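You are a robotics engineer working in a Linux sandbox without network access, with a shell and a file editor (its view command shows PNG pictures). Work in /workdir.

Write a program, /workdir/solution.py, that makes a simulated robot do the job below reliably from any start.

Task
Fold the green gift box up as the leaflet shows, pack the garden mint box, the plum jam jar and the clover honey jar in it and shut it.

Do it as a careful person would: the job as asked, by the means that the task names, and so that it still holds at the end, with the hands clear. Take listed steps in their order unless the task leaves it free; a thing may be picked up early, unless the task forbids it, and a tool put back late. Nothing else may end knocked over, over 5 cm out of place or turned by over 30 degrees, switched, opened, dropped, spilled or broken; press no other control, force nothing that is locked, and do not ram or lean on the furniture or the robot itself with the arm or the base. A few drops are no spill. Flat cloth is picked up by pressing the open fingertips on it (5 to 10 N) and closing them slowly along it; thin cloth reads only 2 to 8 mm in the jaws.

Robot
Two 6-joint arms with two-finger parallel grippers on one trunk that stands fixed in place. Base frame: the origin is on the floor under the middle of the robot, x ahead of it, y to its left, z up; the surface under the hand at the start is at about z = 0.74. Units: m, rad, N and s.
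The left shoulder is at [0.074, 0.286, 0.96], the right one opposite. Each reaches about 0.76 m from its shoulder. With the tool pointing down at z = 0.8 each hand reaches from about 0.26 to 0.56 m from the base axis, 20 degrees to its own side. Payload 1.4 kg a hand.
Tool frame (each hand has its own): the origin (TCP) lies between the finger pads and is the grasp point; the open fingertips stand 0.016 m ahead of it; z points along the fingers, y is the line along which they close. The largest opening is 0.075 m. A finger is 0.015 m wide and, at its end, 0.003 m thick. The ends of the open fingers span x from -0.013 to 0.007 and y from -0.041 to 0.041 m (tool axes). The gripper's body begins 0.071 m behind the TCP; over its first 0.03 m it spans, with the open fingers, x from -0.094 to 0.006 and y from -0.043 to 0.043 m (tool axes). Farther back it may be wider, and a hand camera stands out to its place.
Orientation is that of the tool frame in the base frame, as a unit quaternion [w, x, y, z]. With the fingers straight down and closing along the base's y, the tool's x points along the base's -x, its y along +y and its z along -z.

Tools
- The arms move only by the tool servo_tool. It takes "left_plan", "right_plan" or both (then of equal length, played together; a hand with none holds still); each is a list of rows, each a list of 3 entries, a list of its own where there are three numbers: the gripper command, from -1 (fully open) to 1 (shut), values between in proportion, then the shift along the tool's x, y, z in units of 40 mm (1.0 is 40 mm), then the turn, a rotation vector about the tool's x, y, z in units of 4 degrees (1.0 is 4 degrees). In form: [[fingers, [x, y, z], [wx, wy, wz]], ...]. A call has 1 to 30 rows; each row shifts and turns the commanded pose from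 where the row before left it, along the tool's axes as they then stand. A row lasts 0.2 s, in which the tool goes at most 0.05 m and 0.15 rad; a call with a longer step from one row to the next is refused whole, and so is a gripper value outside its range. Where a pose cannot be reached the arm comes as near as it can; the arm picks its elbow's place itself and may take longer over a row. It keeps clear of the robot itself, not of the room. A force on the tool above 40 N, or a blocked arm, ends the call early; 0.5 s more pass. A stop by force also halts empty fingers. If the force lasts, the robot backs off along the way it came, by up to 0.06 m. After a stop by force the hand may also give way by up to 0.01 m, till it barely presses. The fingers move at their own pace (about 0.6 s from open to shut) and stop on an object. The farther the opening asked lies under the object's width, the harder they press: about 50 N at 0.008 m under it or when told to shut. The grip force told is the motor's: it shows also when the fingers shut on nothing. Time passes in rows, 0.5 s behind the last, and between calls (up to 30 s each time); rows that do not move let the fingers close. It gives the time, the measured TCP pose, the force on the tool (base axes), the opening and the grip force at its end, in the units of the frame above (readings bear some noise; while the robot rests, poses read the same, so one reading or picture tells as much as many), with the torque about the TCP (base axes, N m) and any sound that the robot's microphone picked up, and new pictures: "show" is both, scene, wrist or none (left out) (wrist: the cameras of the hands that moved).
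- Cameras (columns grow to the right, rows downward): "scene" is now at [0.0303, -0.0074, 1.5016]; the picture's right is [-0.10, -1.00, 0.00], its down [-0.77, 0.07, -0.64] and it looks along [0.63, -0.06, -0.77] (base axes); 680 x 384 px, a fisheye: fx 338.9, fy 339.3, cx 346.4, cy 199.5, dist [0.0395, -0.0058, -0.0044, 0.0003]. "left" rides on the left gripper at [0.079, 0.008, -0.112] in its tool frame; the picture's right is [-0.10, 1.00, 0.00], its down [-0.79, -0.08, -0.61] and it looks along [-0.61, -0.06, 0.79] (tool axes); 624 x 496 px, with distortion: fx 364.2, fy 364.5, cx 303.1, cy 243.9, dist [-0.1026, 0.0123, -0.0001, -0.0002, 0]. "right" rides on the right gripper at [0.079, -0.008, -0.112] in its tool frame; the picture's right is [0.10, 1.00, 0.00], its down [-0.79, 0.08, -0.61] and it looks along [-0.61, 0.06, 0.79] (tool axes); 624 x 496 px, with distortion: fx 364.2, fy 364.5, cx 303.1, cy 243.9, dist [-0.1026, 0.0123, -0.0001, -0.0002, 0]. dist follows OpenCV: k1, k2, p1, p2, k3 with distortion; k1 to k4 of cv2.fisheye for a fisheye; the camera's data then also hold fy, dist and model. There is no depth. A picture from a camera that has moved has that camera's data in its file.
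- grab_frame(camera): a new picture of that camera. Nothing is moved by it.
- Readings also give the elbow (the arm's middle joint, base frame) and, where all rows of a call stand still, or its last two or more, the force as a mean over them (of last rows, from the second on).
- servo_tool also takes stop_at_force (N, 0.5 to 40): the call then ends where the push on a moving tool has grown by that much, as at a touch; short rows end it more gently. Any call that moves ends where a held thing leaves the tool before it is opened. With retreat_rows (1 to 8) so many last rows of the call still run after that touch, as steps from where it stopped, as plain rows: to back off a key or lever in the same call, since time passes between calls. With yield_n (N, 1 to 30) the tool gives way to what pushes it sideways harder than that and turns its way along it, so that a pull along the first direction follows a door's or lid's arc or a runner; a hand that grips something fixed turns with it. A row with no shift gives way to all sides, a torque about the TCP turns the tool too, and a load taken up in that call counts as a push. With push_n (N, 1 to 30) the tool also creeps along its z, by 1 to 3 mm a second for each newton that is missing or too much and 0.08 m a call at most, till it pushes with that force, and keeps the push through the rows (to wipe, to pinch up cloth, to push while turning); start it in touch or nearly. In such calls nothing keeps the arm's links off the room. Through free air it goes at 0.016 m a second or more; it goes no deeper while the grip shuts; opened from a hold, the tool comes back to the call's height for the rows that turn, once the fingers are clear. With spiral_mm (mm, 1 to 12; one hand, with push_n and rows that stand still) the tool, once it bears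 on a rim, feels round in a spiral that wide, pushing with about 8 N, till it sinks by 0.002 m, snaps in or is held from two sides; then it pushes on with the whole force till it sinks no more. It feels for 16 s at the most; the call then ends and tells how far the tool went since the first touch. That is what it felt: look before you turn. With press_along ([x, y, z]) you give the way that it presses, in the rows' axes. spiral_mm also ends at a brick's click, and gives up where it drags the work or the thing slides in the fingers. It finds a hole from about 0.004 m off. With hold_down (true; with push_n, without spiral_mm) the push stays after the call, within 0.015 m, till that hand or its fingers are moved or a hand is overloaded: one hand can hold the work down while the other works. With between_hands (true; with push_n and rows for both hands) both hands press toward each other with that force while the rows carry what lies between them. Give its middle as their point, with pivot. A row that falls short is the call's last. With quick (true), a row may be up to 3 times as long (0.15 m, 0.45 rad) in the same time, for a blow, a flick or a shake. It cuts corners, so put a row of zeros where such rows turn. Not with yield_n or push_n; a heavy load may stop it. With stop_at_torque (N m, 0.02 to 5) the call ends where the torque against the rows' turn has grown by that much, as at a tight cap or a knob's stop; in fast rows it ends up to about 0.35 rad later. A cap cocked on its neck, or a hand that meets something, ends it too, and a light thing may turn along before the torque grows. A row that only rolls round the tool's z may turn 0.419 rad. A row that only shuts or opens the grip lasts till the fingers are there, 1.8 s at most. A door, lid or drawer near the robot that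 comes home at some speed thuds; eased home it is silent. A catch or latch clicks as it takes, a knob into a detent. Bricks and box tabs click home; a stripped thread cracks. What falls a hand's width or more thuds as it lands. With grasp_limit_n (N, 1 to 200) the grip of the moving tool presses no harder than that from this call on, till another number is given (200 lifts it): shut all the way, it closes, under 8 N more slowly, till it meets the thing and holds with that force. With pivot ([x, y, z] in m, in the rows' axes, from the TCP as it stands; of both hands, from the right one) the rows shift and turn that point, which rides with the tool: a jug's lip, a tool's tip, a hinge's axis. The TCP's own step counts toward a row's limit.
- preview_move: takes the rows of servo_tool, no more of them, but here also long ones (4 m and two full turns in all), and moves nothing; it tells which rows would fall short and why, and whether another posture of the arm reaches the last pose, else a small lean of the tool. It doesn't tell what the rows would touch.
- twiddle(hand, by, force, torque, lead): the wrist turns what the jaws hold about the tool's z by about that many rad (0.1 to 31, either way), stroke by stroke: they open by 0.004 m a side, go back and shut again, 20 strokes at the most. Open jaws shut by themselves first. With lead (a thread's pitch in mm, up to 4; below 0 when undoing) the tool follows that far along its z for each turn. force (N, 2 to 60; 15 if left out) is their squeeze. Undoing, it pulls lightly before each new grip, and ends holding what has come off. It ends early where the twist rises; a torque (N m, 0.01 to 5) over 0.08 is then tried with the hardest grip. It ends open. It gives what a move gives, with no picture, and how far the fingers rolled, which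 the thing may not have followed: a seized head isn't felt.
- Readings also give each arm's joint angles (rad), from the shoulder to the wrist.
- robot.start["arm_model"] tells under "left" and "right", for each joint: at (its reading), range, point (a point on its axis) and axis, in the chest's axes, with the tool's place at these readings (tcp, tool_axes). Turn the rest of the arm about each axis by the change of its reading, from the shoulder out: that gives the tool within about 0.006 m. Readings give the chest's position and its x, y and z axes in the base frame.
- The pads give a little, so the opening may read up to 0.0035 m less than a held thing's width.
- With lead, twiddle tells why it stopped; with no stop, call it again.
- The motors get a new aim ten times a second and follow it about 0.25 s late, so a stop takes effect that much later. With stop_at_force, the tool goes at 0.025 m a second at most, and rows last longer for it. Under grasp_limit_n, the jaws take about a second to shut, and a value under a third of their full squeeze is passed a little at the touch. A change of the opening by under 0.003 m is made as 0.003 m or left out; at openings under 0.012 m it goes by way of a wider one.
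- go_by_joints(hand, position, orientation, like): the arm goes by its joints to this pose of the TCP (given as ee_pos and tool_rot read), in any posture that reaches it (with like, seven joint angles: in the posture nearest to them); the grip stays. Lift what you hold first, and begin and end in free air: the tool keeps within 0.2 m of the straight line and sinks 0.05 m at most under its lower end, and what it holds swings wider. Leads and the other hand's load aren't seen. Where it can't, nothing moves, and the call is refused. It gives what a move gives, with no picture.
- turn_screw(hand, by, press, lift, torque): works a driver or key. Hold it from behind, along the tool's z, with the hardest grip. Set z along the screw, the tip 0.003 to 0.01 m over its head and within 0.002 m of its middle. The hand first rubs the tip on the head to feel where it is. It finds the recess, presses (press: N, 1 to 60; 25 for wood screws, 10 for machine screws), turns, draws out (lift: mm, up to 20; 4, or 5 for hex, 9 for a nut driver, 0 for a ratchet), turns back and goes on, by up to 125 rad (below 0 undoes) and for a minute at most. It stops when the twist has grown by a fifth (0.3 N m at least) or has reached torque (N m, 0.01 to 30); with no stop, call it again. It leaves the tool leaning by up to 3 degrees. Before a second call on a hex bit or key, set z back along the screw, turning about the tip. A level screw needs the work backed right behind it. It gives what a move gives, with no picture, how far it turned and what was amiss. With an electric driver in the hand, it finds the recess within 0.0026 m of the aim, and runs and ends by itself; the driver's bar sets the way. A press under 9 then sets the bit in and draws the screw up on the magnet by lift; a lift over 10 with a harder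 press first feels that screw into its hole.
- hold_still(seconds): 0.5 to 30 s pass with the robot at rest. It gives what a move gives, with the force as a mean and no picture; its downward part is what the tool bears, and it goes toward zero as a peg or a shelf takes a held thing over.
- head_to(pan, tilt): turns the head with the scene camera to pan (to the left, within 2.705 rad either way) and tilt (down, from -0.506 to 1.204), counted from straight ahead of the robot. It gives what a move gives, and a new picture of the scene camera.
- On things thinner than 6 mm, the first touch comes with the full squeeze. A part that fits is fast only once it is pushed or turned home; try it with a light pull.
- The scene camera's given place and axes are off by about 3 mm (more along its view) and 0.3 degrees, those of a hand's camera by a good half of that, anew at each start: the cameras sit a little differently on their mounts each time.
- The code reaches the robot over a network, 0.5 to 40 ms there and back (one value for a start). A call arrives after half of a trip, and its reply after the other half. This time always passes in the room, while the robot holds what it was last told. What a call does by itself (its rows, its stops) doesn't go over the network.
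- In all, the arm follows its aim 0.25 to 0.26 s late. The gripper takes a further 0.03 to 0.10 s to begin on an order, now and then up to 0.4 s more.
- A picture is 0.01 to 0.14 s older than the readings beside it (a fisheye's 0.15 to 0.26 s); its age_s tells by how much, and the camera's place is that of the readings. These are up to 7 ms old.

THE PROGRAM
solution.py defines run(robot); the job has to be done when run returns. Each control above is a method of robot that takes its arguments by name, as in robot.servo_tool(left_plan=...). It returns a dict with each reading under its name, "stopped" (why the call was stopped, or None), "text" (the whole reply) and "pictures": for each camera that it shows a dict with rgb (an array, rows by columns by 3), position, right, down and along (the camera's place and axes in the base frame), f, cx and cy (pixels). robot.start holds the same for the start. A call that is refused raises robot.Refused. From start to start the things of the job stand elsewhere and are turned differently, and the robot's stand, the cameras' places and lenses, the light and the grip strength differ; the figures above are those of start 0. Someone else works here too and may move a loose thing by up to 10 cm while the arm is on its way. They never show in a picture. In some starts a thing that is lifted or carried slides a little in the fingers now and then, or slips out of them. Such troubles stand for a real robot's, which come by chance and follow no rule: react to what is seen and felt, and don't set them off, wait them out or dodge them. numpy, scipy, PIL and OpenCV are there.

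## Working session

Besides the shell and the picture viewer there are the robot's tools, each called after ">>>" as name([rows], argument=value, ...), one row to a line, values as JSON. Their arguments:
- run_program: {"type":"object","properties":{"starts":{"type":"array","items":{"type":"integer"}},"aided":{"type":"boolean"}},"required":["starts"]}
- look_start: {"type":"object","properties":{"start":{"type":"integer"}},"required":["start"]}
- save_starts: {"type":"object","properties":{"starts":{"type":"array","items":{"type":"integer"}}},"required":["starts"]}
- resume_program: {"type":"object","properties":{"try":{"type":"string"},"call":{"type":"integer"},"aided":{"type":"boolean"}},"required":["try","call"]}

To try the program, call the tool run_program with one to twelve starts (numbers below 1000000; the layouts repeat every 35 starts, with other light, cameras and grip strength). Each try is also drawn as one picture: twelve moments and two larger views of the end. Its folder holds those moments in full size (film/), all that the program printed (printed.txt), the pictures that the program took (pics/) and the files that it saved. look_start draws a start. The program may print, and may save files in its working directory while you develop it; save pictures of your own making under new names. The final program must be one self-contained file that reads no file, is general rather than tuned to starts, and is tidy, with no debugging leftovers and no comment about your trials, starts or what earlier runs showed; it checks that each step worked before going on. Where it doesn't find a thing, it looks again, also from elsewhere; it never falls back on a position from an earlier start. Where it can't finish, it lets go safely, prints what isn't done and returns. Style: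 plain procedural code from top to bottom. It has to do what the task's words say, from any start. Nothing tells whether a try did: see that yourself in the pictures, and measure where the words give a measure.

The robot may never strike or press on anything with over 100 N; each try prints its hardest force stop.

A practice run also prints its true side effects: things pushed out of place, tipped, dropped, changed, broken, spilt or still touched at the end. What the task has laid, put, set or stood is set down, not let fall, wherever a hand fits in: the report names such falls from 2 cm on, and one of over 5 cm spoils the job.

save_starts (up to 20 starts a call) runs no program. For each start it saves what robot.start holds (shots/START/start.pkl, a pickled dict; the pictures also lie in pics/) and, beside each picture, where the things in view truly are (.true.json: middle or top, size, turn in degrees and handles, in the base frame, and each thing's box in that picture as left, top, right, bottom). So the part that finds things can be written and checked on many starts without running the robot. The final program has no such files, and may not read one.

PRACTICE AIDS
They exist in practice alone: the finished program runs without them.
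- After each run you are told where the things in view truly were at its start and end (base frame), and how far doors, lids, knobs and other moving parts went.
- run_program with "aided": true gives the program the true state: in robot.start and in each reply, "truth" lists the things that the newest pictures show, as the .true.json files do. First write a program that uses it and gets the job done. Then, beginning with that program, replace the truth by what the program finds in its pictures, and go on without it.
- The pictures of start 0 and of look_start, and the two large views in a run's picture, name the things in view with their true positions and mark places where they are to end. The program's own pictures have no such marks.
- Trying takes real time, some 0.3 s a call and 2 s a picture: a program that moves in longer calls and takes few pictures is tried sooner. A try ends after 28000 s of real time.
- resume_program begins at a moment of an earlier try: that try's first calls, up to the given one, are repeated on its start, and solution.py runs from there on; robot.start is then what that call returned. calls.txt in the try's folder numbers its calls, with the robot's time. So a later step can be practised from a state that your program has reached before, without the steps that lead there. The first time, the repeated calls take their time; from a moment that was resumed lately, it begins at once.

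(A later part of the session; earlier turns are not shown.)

```bash
cd /workdir/dev && cat see.py vis.py
```

```text
# ---------------------------------------------------------------- seeing the box
NAMES = list(PANELS)
def blank_map():
    """the number of the panel at each millimetre of the flat blank, -1 beside it"""
    image = np.full((600, 600), -1, np.int16)
    for i, name in enumerate(NAMES):
        cv2.fillPoly(image, [np.int32((np.array(PANELS[name][3]) + [300, 200]) * 16)], i, shift=4)
    return image
BLANK = blank_map()
def panel_at(xy):
    i = np.clip(np.rint(xy + [300, 200]), 0, 599).astype(int)
    return BLANK[i[..., 1], i[..., 0]]
def blank_edges():
    """points along the panels' edges: the panel, the place, the outward normal, and whether the edge is cut"""
    rows = []
    for i, name in enumerate(NAMES):
        outline = np.array(PANELS[name][3], float)
        for a, b in zip(outline, np.roll(outline, -1, 0)):
            length = np.linalg.norm(b - a)
            out = vec(b[1] - a[1], a[0] - b[0]) / length
            out *= np.sign(out @ (a - outline.mean(0)))
            for s in np.arange(3 + (length - 6) % 6 / 2, length - 2.9, 6):
                p = a + (b - a) * s / length
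                tab = abs(p[0]) > 225 and 17 < abs(p[1]) < 45
                if not tab and np.hypot(p[0], p[1] + 121.6) > 13:
                    rows.append([i, *p, CARD / 2, *out, 0, panel_at(p + 1.2 * out) < 0])
    rows = np.array(rows)
    return rows[:, 0].astype(int), rows[:, 1:4], rows[:, 4:7], rows[:, 7] > 0
EDGE_PANEL, EDGE_POINT, EDGE_OUT, EDGE_CUT = blank_edges()
def carried_by(name):
    return {name} | (carried_by(PANELS[name][0]) if PANELS[name][0] else set())
CARRIES = np.array([[crease in carried_by(name) for crease in NAMES[1:]] for name in NAMES])

# what is estimated: the box's x, y and turn, its crease angles, then for each camera the errors of its mount and of the arm under it
BOX = 2 + len(NAMES)
SLOT = {'scene': slice(BOX, BOX + 6), 'left': slice(BOX + 6, BOX + 36), 'right': slice(BOX + 36, BOX + 66)}
ARM_DOUBT = np.r_[[0.002] * 3, [0.003] * 3, [0.007] * 3, [0.01] * 3, [0.035] * 6, 0.001, 0.002, 0.002, 0.006, 0.01, 0.005, 0.001, 0.001, 0.001, 0.002, 0.003, 0.005]
DOUBT = np.diag(np.r_[[0.02] * 3, [0.002] * (BOX - 3), [0.003] * 3, [0.005] * 3, ARM_DOUBT, ARM_DOUBT] ** 2)
KNOWN = np.zeros(len(DOUBT))
def angle(name):
    return np.degrees(KNOWN[2 + NAMES.index(name)])
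def panels_in_room():
    origin, Q = box_frame()
    placed = folded({name: angle(name) for name in NAMES[1:]})
    return np.array([Q @ placed[name][0] for name in NAMES]), np.array([origin + Q @ placed[name][1] / 1000 for name in NAMES])
def wooden(red, green, blue):
    brown = (red - blue > 0.28) & (green - red < -0.07)
    return brown & (green > np.percentile(np.r_[green[brown], 5], 75) - 0.7)
def snap(camera):
    return as_view(camera, S['robot'].grab_frame(camera=camera)['pictures'][camera])
def as_view(camera, picture):
    """a picture with its greenness and the look of wood at each pixel"""
    view = dict(picture, camera=camera, slip=np.zeros(6), axes=np.c_[picture['right'], picture['down'], picture['along']])
    red, green, blue = np.log(cv2.GaussianBlur(picture['rgb'].astype(np.float32), (0, 0), 0.7) + 8).transpose(2, 0, 1)
    view['green'], view['wood'] = green - red, np.float32(wooden(red, green, blue))
    if camera in SIDE:
        offset, turned = S[camera]['eye']
        R = view['axes'] @ turned.T
        view['q'] = ik(camera, picture['position'] - R @ offset, R)[0]
    return view
def camera_pose(view):
    """the camera's true place and axes, and how they shift and turn with each of its errors"""
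    h, errors = view['camera'], KNOWN[SLOT[view['camera']]]
    if h in SIDE:
        p, R = true_pose(h, view['q'])
        C, A = p + R @ S[h]['eye'][0], R @ S[h]['eye'][1]
    else:
        C, A = vec(*view['position']), view['axes']
    C, A = C + A @ errors[:3] + view['slip'][:3], from_vector(view['slip'][3:]) @ A @ from_vector(errors[3:6])
    moves = [np.c_[A.T, np.zeros((3, 3))], np.c_[np.zeros((3, 3)), A.T]]
    if h in SIDE:
        points, axes, _ = frames(h, view['q'] + joint_error(h, view['q']))
        joints, g = np.c_[np.cross(axes, C - points), axes], gravity(h, view['q'])[:, None]
        moves += [np.eye(3, 6), np.c_[np.cross(np.eye(3), C - shoulder(h)), np.eye(3)], joints, joints * g, joints * np.tanh(g / 0.1)]
    return C, A, np.vstack(moves)
def project(view, q):
    """the pixels of points that are given in the camera's axes"""
    k, r = view['dist'], np.hypot(q[..., 0], q[..., 1]) + 1e-9
    t = np.arctan2(r, q[..., 2])
    if view['model'] == 'fisheye':
        scale = t * np.polyval([*k[3::-1], 1], t * t) / r
    else:
        t = np.tan(np.minimum(t, 1.05))
        scale = t * np.polyval([k[4], k[1], k[0], 1], t * t) / r
    return np.stack([view['f'] * q[..., 0] * scale + view['cx'], view['fy'] * q[..., 1] * scale + view['cy']], -1)
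def pick(image, pixels):
    pixels = np.float32(pixels)
    return cv2.remap(image, pixels[..., 0], pixels[..., 1], cv2.INTER_LINEAR)
def first_hit(C, P, turns, shifts, spared):
    """how far from the camera the rays toward these points meet the card, as a share of the points' distance"""
    start, way = np.einsum('kj,kji->ki', C - shifts, turns) * 1000, (P - C) @ turns * 1000
    share = (CARD / 2 - start[:, None, 2]) / (way[..., 2] + 1e-9)
    number = np.arange(len(NAMES))[:, None]
    hit = (panel_at(start[:, None, :2] + share[..., None] * way[..., :2]) == number) & (share > 0) & (number != spared)
    return np.where(hit, share, np.inf).min(0)
def match_edges(view, reach, turns, shifts, chosen):
    """seeks the card's edges within so many pixels of where they should be; gives points, panels, gradients, offsets and how many are belied"""
    C, A, _ = camera_pose(view)
    panel, R = EDGE_PANEL[chosen], turns[EDGE_PANEL[chosen]]
    P = np.einsum('nij,nj->ni', R, EDGE_POINT[chosen] / 1000) + shifts[panel]
    out = np.einsum('nij,nj->ni', R, EDGE_OUT[chosen])
    distance = np.linalg.norm(P - C, axis=1)
    ray, face = (P - C) / distance[:, None], R[:, :, 2]
    face = -face * np.sign((face * ray).sum(1))[:, None]
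    side = np.cross(np.cross(face, out), ray)
    side *= (np.sign((side * out).sum(1)) / (np.linalg.norm(side, axis=1) + 1e-9))[:, None]
    band = -(face * side).sum(1) * CARD / 1000
    rim = P + np.where(EDGE_CUT[chosen, None], face, side) * CARD / 2000
    pixel = project(view, (rim - C) @ A)
    normal = project(view, (rim + side * 0.001 - C) @ A) - pixel
    gain = np.linalg.norm(normal, axis=1) * 1000 + 1e-6
    band = np.where(EDGE_CUT[chosen], np.maximum(band, 0), 0) * gain
    seen = ((pixel > 4) & (pixel < np.array(view['green'].shape[::-1]) - 5)).all(1) & (distance > 0.06) & (gain > 200)
    seen &= first_hit(C, P, turns, shifts, panel) > 1 - 0.004 / distance
    backed = np.isfinite(first_hit(C, rim + side * ((band + 3) / gain)[:, None], turns, shifts, -1))
    seen &= np.isfinite(first_hit(C, rim - side * (2.5 / gain)[:, None], turns, shifts, -1)) & (~backed | (band > 0.9))
    if not seen.any():
        return np.zeros((0, 3)), panel[:0], np.zeros((0, 3)), np.zeros(0), 0
    P, panel, pixel, normal, side, gain, band, backed = (a[seen] for a in (P, panel, pixel, normal, side, gain, band, backed))
    stride = np.where(backed, np.maximum(0.5, band / 6), 0.5)[:, None]
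    n = int(2 * reach) + 1
    offsets = np.arange(-n - 12, n + 13) * stride
    line = pixel[:, None] + (offsets + (backed * band / 2)[:, None])[..., None] * (normal * 1000 / gain[:, None])[:, None]
    green, wood = pick(view['green'], line), pick(view['wood'], line)
    def at(profile, k):
        return profile[:, 12 + k:profile.shape[1] - 12 + k]
    def strength(k):
        return np.where(backed[:, None], np.minimum(at(green, k - 7), at(green, k + 7)) - at(green, k), at(green, k - 2) - at(green, k + 2))
    before, here, after = strength(-1), strength(0), strength(1)
    beyond = np.where(backed[:, None], at(green, 7) > 0.15, np.maximum(at(wood, 6), at(wood, 12) * (band > 2)[:, None]) > 0.5)
    found = (here > 0.1) & (here >= before) & (here > after) & (at(green, -6) > 0.15) & beyond & (np.abs(at(offsets, 0)) <= reach)
    exact = at(offsets, 0) + stride * (before - after) / (2 * np.minimum(before + after - 2 * here, -1e-6))
    best = np.where(found, np.abs(exact) - 2 * here, np.inf).argmin(1)
    offset, ok = exact[np.arange(len(P)), best], found.any(1)
    belied = ~ok & ((wood[:, n + 6] > 0.5) | (green[:, n + 9:n + 19].min(1) > 0.2))
    return P[ok], panel[ok], (side * gain[:, None])[ok], offset[ok], belied.sum()
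def fit(views, reaches, prior, free=len(KNOWN)):
    """moves the estimate till the card's edges lie on those in the pictures; gives its new doubt and the number of edges that agree"""
    weight = np.linalg.inv(DOUBT[:free, :free])
    for reach in reaches:
        turns, shifts = panels_in_room()
        parents = [NAMES.index(PANELS[name][0]) for name in NAMES[1:]]
        hinges = np.array([turns[k] @ vec(*PANELS[name][1], CARD / 2) / 1000 + shifts[k] for k, name in zip(parents, NAMES[1:])])
        axes = np.array([turns[k] @ vec(sin(PANELS[name][2]), -cos(PANELS[name][2]), 0) for k, name in zip(parents, NAMES[1:])])
        H, b, own, agree = weight.copy(), weight @ (prior - KNOWN)[:free], [], 0
        for view in views:
            P, panel, g, offset, view['belied'] = match_edges(view, reach, turns, shifts, EDGE_PANEL >= 0)
            C, _, moves = camera_pose(view)
            J, K = np.zeros((len(P), len(KNOWN))), -np.c_[g, np.cross(P - C, g)]
            J[:, :2], J[:, 2] = g[:, :2], np.cross(P - shifts[0], g)[:, 2]
            J[:, 3:BOX] = (np.cross(axes, P[:, None] - hinges) * g[:, None]).sum(2) * CARRIES[panel]
            J[:, SLOT[view['camera']]] = K @ moves.T
            w = 0.5 / (1 + (offset / max(0.8, reach / 3)) ** 2) / max(1, reach / 4)
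            J, loose = J[:, :free], np.diag(1 / np.repeat((0.0007, 0.0025) if view['camera'] in SIDE else (0.0003, 0.0005), 3) ** 2)
            U, V, c = np.linalg.inv(K.T * w @ K + loose), K.T * w @ J, K.T * w @ offset - loose @ view['slip']
            H += J.T * w @ J - V.T @ U @ V
            b += J.T * w @ offset - V.T @ U @ c
            own.append((U, V, c))
            view['agree'] = (np.abs(offset) < 1.2).sum()
            agree += view['agree']
        step = np.linalg.solve(H, b)
        KNOWN[:free] += step
        for view, (U, V, c) in zip(views, own):
            view['slip'] += U @ (c - V @ step)
    return np.linalg.inv(H), agree
def search_box(views, span, step, turn_span, turn_step):
    """tries the box all around the present estimate and keeps the pose that covers most green and least wood"""
    flat = np.mgrid[-230:231:23, -115:300:23].reshape(2, -1).T
    panel = panel_at(flat)
    flat, panel = np.c_[flat, np.full(len(flat), CARD)][panel >= 0], panel[panel >= 0]
    turns, shifts = panels_in_room()
    P = np.einsum('nij,nj->ni', turns[panel], flat / 1000) + shifts[panel] - shifts[0]
    grid = np.mgrid[-span:span + 1e-6:step, -span:span + 1e-6:step, 0:1].reshape(3, -1).T
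    yaws = np.radians(np.arange(-turn_span, turn_span + 0.1, turn_step))
    score = np.zeros((len(yaws), len(grid))) - 20 * np.linalg.norm(grid, axis=1) - np.abs(yaws)[:, None]
    for view in views:
        C, A, _ = camera_pose(view)
        evidence = np.float32(view['green'] > 0.15) - view['wood']
        for i, yaw in enumerate(yaws):
            score[i] += pick(evidence, project(view, (grid[:, None] + P @ rz(yaw).T + shifts[0] - C) @ A)).sum(1)
    i, k = np.unravel_index(score.argmax(), score.shape)
    KNOWN[:3] += [*grid[k, :2], yaws[i]]
    return score.max() / len(P)
def search_creases(views, ranges):
    """tries a crease, or one and the next, at all angles of their ranges and keeps those at which the edges agree best"""
    chosen, likely, scores = CARRIES[EDGE_PANEL, NAMES.index(next(iter(ranges))) - 1], vec(*map(angle, ranges)), {}
    for angles in itertools.product(*ranges.values()):
        believe(dict(zip(ranges, angles)))
        turns, shifts = panels_in_room()
        scores[angles] = -0.03 * np.abs(angles - likely).sum()
        for view in views:
            offset, belied = match_edges(view, 4, turns, shifts, chosen)[3:]
            scores[angles] += np.exp(-(offset / 2.5) ** 2).sum() - 0.5 * belied
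    believe(dict(zip(ranges, max(scores, key=scores.get))))
def loosen(creases):
    """from now on the box and these creases may lie otherwise than believed; gives the belief"""
    DOUBT[:BOX] = DOUBT[:, :BOX] = 0
    DOUBT[:BOX, :BOX] = np.diag(np.r_[0.01, 0.01, 0.1, np.radians([creases.get(name, 0.1) for name in NAMES[1:]])] ** 2)
    return KNOWN.copy()
def look(*hands, expect={}, anew=()):
    """finds the box; measures the creases in expect near the angles given there, and each group of creases in anew at any angle"""
    views = [snap(camera) for camera in ('scene', *hands)]
    searches = [{name: np.arange(min(angle(name), likely) - 12, max(angle(name), likely) + 25, 3)} for name, likely in expect.items()]
    searches += [{name: range(-45 if 'front ear' in name else -3, 112, 1 + 2 * len(group)) for name in group} for group in anew if group[0] not in S['locked']]
    sought = set().union(*searches)
    believe(expect)
    belief = KNOWN.copy()
    for area in ((0.02, 0.005, 9, 3), (0.13, 0.013, 48, 6)):
        KNOWN[:] = belief
        loosen({name: 20 if name in sought else 2 for name in S['bent'] | sought})
        search_box(views, *area)
        prior = np.r_[KNOWN[:3], belief[3:]]
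        for _ in range(2 if anew else 1):
            fit(views, (12, 8, 5, 3), prior, BOX)
            for ranges in searches:
                search_creases(views, ranges)
            prior[3:BOX] = np.where(np.isin(NAMES[1:], list(sought)), KNOWN[3:BOX], prior[3:BOX])
        agree = fit(views, (4, 3, 2, 2), prior, BOX)[1]
        if agree > 40 + 2 * views[0]['belied'] + sum(view['belied'] for view in views[1:]):
            S['bent'] |= {name for name in sought if name in expect or abs(angle(name)) > 6}
            return views
    KNOWN[:] = belief
    raise RuntimeError('the box is not seen as expected')
def believe(angles):
    for name, degrees in angles.items():
        KNOWN[2 + NAMES.index(name)] = np.radians(degrees)

# ---------------------------------------------------------------- the box (mm: x right, y toward the lid)
CARD = 3.0
def mirrored(half):
    return half + [(-x, y) for x, y in half[::-1]]
# name: parent, a point of the crease, azimuth in which the panel lies from it, outline in the flat blank
PANELS = {'base': (None, (0, 0), 0, mirrored([(98.3, -59), (98.3, 59)])),
          'front': ('base', (0, -59), -90, mirrored([(10, -121.6), (94.9, -121.6), (94.9, -59)])),
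          'back': ('base', (0, 59), 90, mirrored([(94.9, 59), (94.9, 122)])),
          'lid': ('back', (0, 122), 90, mirrored([(87.1, 122), (87.1, 236.4)])),
          'tuck': ('lid', (0, 236.4), 90, mirrored([(82.5, 236.4), (81.6, 277), (75.3, 287), (64, 292.7)]))}
for side, s in SIDE.items():
    EAR = [(94.9, 63), (146, 64), (149.4, 68), (149.4, 103.7), (125, 117.3), (94.9, 120.7)]
    for name, parent, crease, outline in (
            ('front ear', 'front', 94.9, [(x, -y) for x, y in EAR]),
            ('back ear', 'back', 94.9, EAR),
            ('outer', 'base', 98.3, [(98.3, -60.5), (161.3, -60.5), (161.3, 60.5), (98.3, 60.5)]),
            ('top', side + ' outer', 161.3, [(161.3, -56.4), (168.2, -56.4), (168.2, 56.4), (161.3, 56.4)]),
            ('inner', side + ' top', 168.2, [(168.2, -56.4), (228.5, -53), (228.5, 53), (168.2, 56.4)]),
            ('wing', 'lid', 87.1, [(87.1, 123.4), (105.7, 131), (118.3, 141.5), (131.7, 158.5), (140.5, 174), (140.4, 210.5), (87.1, 230)])):
        PANELS[side + ' ' + name] = (parent, (-s * crease, 0), 90 + 90 * s, [(-s * x, y) for x, y in outline])

def folded(angles):
    """for each panel the turn and shift that take it from the flat blank to its place"""
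    placed = {'base': (np.eye(3), np.zeros(3))}
    for name, (parent, crease, out, _) in PANELS.items():
        if parent:
            R, t = placed[parent]
            F, c = turn([sin(out), -cos(out), 0], angles.get(name, 0)), vec(*crease, CARD / 2)
            placed[name] = R @ F, t + R @ (c - F @ c)
    return placed
```

```bash
cd /workdir/dev && cat table.py main.py
```

```text
# ---------------------------------------------------------------- finding the blank and calibrating on it
def park(h):
    travel(h, (vec(0.34, 0.47 * SIDE[h], 0.96), hand(180 + 25 * SIDE[h], 180 + 30 * SIDE[h], 15), 75, NONE))
def find_blank():
    for pan in (0.1, 0.6, -0.5):
        read(S['robot'].head_to(pan=pan, tilt=1.0))
        wait(0.5)
        views = [snap('scene')]
        KNOWN[:3] = 0.47 * np.cos(pan + 0.35), 0.47 * np.sin(pan + 0.35), -np.pi / 2
        search_box(views, 0.216, 0.018, 170, 10)
        if search_box(views, 0.015, 0.005, 9, 3) > 0.75:
            DOUBT[:] = fit(views, (8, 4, 3, 2), loosen({}))[0]
            return
    raise RuntimeError('the flat box is not to be seen')
def in_free_air(h, q):
    p, R = fk(h, q)
    hull = p + R @ TIP + HULL @ R.T
    return (hull > [0.21, -0.62, TABLE + 0.1]).all() and (hull < [0.6, 0.62, 1.3]).all() and (hull[:, 1] * SIDE[h] > -0.32).all() and p[0] > 0.27
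def go_to_viewpoint(h, dice):
    """takes the hand to one more posture from which its camera sees the blank"""
    for _ in range(9000):
        R = hand(*dice.uniform([0, 0, 0], [360, 360, 55]))
        camera = world(dice.uniform([-110, -40, 0], [110, 150, 0])) - R @ S[h]['eye'][1][:, 2] * dice.uniform(0.25, 0.42)
        p = camera - R @ S[h]['eye'][0]
        q, margin = reading_for(h, p, R)
        if margin > 0.15 and all(in_free_air(h, between) for between in np.linspace(q, S[h]['q'], 10)[:-1]):
            travel(h, (p + R @ TIP, R, 75, NONE))
            return
    raise RuntimeError('the %s camera finds no view of the blank' % h)
def calibrate(h, count):
    """learns from pictures of the flat blank how the arm and its camera truly stand"""
    dice = np.random.default_rng(count)
    for _ in range(3):
        look()
        views = [snap('scene')]
        for _ in range(count):
            go_to_viewpoint(h, dice)
            views.append(snap(h))
        while not all(in_free_air(h, q) for q in np.linspace(S[h]['q'], S[h]['parked'], 10)[1:-1]):
            go_to_viewpoint(h, dice)
        park(h)
        before = KNOWN[:3].copy()
        look()
        if np.abs((KNOWN[:3] - before) / [0.002, 0.002, 0.01]).max() < 1:
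            break
    prior, doubt = loosen({}), DOUBT.copy()
    for view in views:
        unsure = DOUBT[SLOT[view['camera']], SLOT[view['camera']]].trace() > 0.002
        DOUBT[:] = fit([view], (45, 30, 20, 12, 8, 5, 3, 2) if unsure else (16, 12, 8, 5, 3, 2), KNOWN.copy())[0]
    DOUBT[:] = doubt
    DOUBT[:], agree = fit(views, (4, 3, 2, 2), prior)
    if agree < 40 * count:
        raise RuntimeError('the %s camera does not make out the blank' % h)

# ---------------------------------------------------------------- the table and the tray
def from_above(view, centre, cells, cell):
    """the logarithms of red, green and blue on a level grid around a point (rows along x, columns along y), and where they are known"""
    C, A, _ = camera_pose(view)
    grid = np.mgrid[-cells:cells + 1, -cells:cells + 1, 0:1][..., 0].transpose(1, 2, 0) * cell
    rays = (centre + grid - C) @ A
    image = pick(view['rgb'], project(view, rays))
    return np.log(np.float32(image) + 8).transpose(2, 0, 1), image.any(2) & (rays[..., 2] > 0.55 * np.linalg.norm(rays, axis=2))
def best_match(maps, pattern, size, centre, cell, turns, margin=1):
    """slides and turns a pattern, a function of x and y in mm, over maps; gives its best place, turn and score"""
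    n, best = int(size / cell / 1000), (None, 0, -np.inf)
    x, y = np.mgrid[-n:n + 1, -n:n + 1] * cell * 1000
    for yaw in turns:
        kernels = pattern(x * cos(yaw) + y * sin(yaw), y * cos(yaw) - x * sin(yaw))
        scores = [cv2.filter2D(np.float32(image), -1, np.float32(kernel), borderType=cv2.BORDER_CONSTANT) for image, kernel in zip(maps, kernels)]
        score = np.maximum(scores, 0).prod(0)[margin:-margin, margin:-margin] ** (1 / len(maps))
        if score.max() > best[2]:
            best = centre + cell * vec(*(np.array(np.unravel_index(score.argmax(), score.shape)) - len(score) // 2), 0), yaw, score.max()
    return best
def share(mask):
    return mask / mask.sum()
def survey_table():
    """gives how near the table's front edge is, and how far the room behind the box's place reaches"""
    (red, green, blue), _ = from_above(snap('scene'), vec(0.5, 0.1, TABLE), 100, 0.004)
    wood = wooden(red, green, blue)
    free = wood & (green > np.median(green[wood]) - 0.35) | (green - red > -0.07) & (green - blue > 0.2)
    near = np.flatnonzero(free[:88, 25:175].mean(1) < 0.3).max(initial=0)
    far = 113 + np.flatnonzero(free[113:, 107:158].mean(1) < 0.8).min(initial=88)
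    return 0.1 + 0.004 * near, 0.1 + 0.004 * far
def tray_pattern(x, y):
    beyond = np.maximum(np.abs(x) - 65, np.abs(y) - 135)
    return [(share((beyond < 0) & (beyond > -22)) - share((beyond > 0) & (beyond < 22))) / 2]
def find_tray(view, near=vec(0.45, -0.2, 0), span=0.36):
    """gives the middle of the tray at the height of its rim and its turn, or None"""
    centre, turns = vec(*near[:2], TABLE + 0.011), range(0, 180, 5)
    for cell in (0.005, 0.002):
        (red, green, blue), known = from_above(view, centre, int(span / cell), cell)
        wood = wooden(red, green, blue)
        if not wood.any():
            return None
        grey = np.clip(4 - 6 * (red - blue) / np.percentile((red - blue)[wood], 60), -1, 1)
        grey = np.where(green - red > 0.15, -1, grey) * (known & (green > np.median(green[wood]) - 0.6))
        centre, yaw, score = best_match([grey], tray_pattern, 175, centre, cell, turns)
        span, turns = 0.19, np.arange(yaw - 4, yaw + 4.1)
    return (centre, yaw) if score > 0.5 else None
def slide_tray(tray, goal):
    """the right hand takes the tray by a long rim and slides its middle to that y"""
    h = 'right'
    def way(centre, yaw):
        choices = []
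        for lean in (0, 20, 40):
            for side, along in ((1, 90), (1, -90), (-1, 90), (-1, -90)):
                R = hand(yaw + along, yaw + along, lean)
                p = centre + side * vec(cos(yaw), sin(yaw), 0) * 0.067 + UP * (0.007 * sin(lean) - 0.006)
                end, off = p + [0, goal - centre[1], 0], UP * 0.07 - R[:, 2] * 0.05
                choices.append([(place, R, 34, NONE) for place in (p + off, p, end, end + off)])
        return easiest(h, choices)
    for _ in range(3):
        travel(h, way(*tray)[0])
        before, tray = tray[0], find_tray(snap(h), tray[0], 0.26) or tray
        if np.linalg.norm(tray[0] - before) < 0.015:
            break
    above, (p, R, _, _), (end, *_), away = way(*tray)
    travel(h, above)
    move(h, [(p + UP * 0.018, R, 34, NONE)])
    settle(h)
    move(h, [(p, R, 34, -3 * UP)], speed=30)
    press = -UP * bear(h, 6)
    move(h, [(p, R, 0, press)], rest=5, grasp_limit_n=35)
    if S[h]['width'] > 1.5:
        move(h, [(end, R, 0, press + [0, 3 * np.sign(end[1] - p[1]), 0])], speed=50)
        p = end
    move(h, [(p, R, 24, NONE)], rest=2, grasp_limit_n=200)
    move(h, [(p + away[0] - end, R, 24, NONE)])
    park(h)
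def blank_points(place, points):
    return points @ rz(place[2]).T / 1000 + [*place[:2], TABLE]
def tray_gap(tray, shift, points):
    """how near these points come to the tray when it is shifted that far to the left"""
    within = np.abs((points - tray[0] - [0, shift, 0]) @ turn(UP, tray[1]))[:, :2] - [0.065, 0.135]
    return np.linalg.norm(np.maximum(within, 0), axis=1).min()
def clear_the_way(places):
    """slides the tray to the right if the blank would come near it at any of these places"""
    swept = np.vstack([blank_points(place, EDGE_POINT[EDGE_CUT]) for place in places])
    for _ in range(3):
        tray = find_tray(snap('scene'))
        if tray is None or tray_gap(tray, 0, swept) > 0.045:
            return
        S.setdefault('tray', tray[0][1])
        slide_tray(tray, tray[0][1] - next(shift for shift in np.arange(0.02, 1, 0.005) if tray_gap(tray, -shift, swept) > 0.06))
def put_tray_back():
    """slides the tray back to where it stood, as far as the box leaves room"""
    box = world(np.mgrid[-100:101:20, -60:61:20, 0:1].reshape(3, -1).T)
    for _ in range(3):
        tray = find_tray(snap('scene'))
        check(tray, 'the tray is not to be seen')
        way = S['tray'] - tray[0][1]
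        shift = next((shift for shift in np.arange(0, way, 0.004) if tray_gap(tray, shift, box) < 0.02), way)
        if abs(shift) < 0.015:
            break
        slide_tray(tray, tray[0][1] + shift)
    check(abs(way) < 0.05, 'the tray is not back at its place')
def drag_blank(goal):
    """two fingertips press on the flat blank and take it to its place, stretch by stretch"""
    spots = np.c_[np.mgrid[-200:201:20, -100:260:20].reshape(2, -1).T, np.full(378, CARD)]
    flat = [i for i, name in enumerate(NAMES) if name not in S['bent']]
    spots = spots[np.isin([panel_at(spots[:, :2] + 18 * vec(cos(a), sin(a))) for a in range(0, 360, 45)], flat).all(0)]
    for tries in range(9):
        look()
        way = goal - KNOWN[:3]
        way[2] = (way[2] + np.pi) % (2 * np.pi) - np.pi
        if np.abs(way / [0.008, 0.015, 0.07]).max() < max(1, tries / 3):
            return
        places = np.linspace(KNOWN[:3], KNOWN[:3] + way / max(1, abs(way[2]) / 0.65), 6)
        paths, keys = np.array([blank_points(place, spots) for place in places]), {}
        for h in SIDE:
            distance = np.linalg.norm((paths - shoulder(h))[..., :2], axis=2)
            fault = np.max([max(0.3, S['edge'] + 0.03) - paths[..., 0], distance - 0.57, 0.27 - distance, 0 * distance], axis=(0, 1))
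            aside = np.minimum(SIDE[h] * (paths[..., 1] - places[:, 1:2]), 0.12).min(0)
            k = np.argmax(aside - 10 * fault - 0.2 * np.linalg.norm(spots, axis=1) / 1000)
            path, (x, y, _) = paths[:, k], shoulder(h) - paths[3, k]
            R = hand(*np.degrees([np.arctan2(y, x)] * 2), np.interp(distance[:, k].max(), [0.36, 0.57], [0, 40]))
            pull = 4 * (path[-1] - path[0]) / np.linalg.norm(path[-1] - path[0])
            keys[h] = [(p + UP * 0.007 * max(0, -R[2, 0]), R, 0, pull) for p in path]
            travel(h, (path[0] + UP * 0.08, R, 0, NONE))
        before = KNOWN[:2].copy()
        look(*SIDE)
        if np.linalg.norm(KNOWN[:2] - before) < 0.012:
            move_both(*[[(p + UP * 0.012, R, 0, NONE)] for p, R, _, _ in (keys[h][0] for h in SIDE)])
            move_both(*[[(*keys[h][0][:3], -press * UP) for press in (4, 10)] for h in SIDE], speed=30)
            for h in SIDE:
                if S[h]['force'][2] < 10:
                    bear(h, 10)
            move_both(*[[(p, R, 0, pull + S[h]['aim'][3]) for p, R, _, pull in keys[h]] for h in SIDE], speed=50)
            move_both(*[[(p + UP * lift, R, 0, NONE) for lift in (0, 0.09)] for p, R, _, _ in (keys[h][-1] for h in SIDE)])
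            KNOWN[:3] = places[-1]
        for h in SIDE:
            park(h)
    raise RuntimeError('the blank cannot be brought to a working place')
def workplace(offset):
    """the place for folding, turned by so many degrees from the left arm's line"""
    return vec(S['x'], 0.17, np.arctan2(-0.13, S['x'] - 0.06) + np.radians(offset))
def lay_out():
    for h in SIDE:
        park(h)
        S[h]['parked'] = S[h]['q']
    find_blank()
    for h in SIDE:
        calibrate(h, 7)
    S['edge'], far = survey_table()
    S['x'] = max(np.clip(far - 0.3, 0.355, 0.375), S['edge'] + 0.075)
    persist(clear_the_way, [*np.linspace(KNOWN[:3], workplace(-68), 6), workplace(-46)], hands=['right'])
    persist(drag_blank, workplace(-68))
    read(S['robot'].head_to(pan=0.1, tilt=1.0))
    for h in SIDE:
        calibrate(h, 10)

# ---------------------------------------------------------------- the job
STEPS = (('laying the blank out', lay_out), ('bending the flaps', bend_flaps), ('folding the back ears', fold_back_ears),
         ('raising the front wall', fold_front), ('folding the front ears', fold_front_ears),
         ('raising the back wall and locking the right wall', fold_right_side), ('locking the left wall', fold_left_side),
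         ('packing the gifts', pack_all), ('folding the wings', fold_wings), ('shutting the lid', close_lid), ('tidying up', tidy_up))
def run(robot):
    begin(robot)
    for done, (_, step) in enumerate(STEPS):
        try:
            step()
        except (RuntimeError, robot.Refused) as trouble:
            print('Stopped, as %s. Not done: %s.' % (trouble, ', '.join(words for words, _ in STEPS[done:])))
            for h in SIDE:
                try:
                    withdraw(h)
                except (RuntimeError, robot.Refused) as trouble:
                    print('The %s hand could not back off fully, as %s.' % (h, trouble))
            return
    print('The box is folded, packed and shut.')
```

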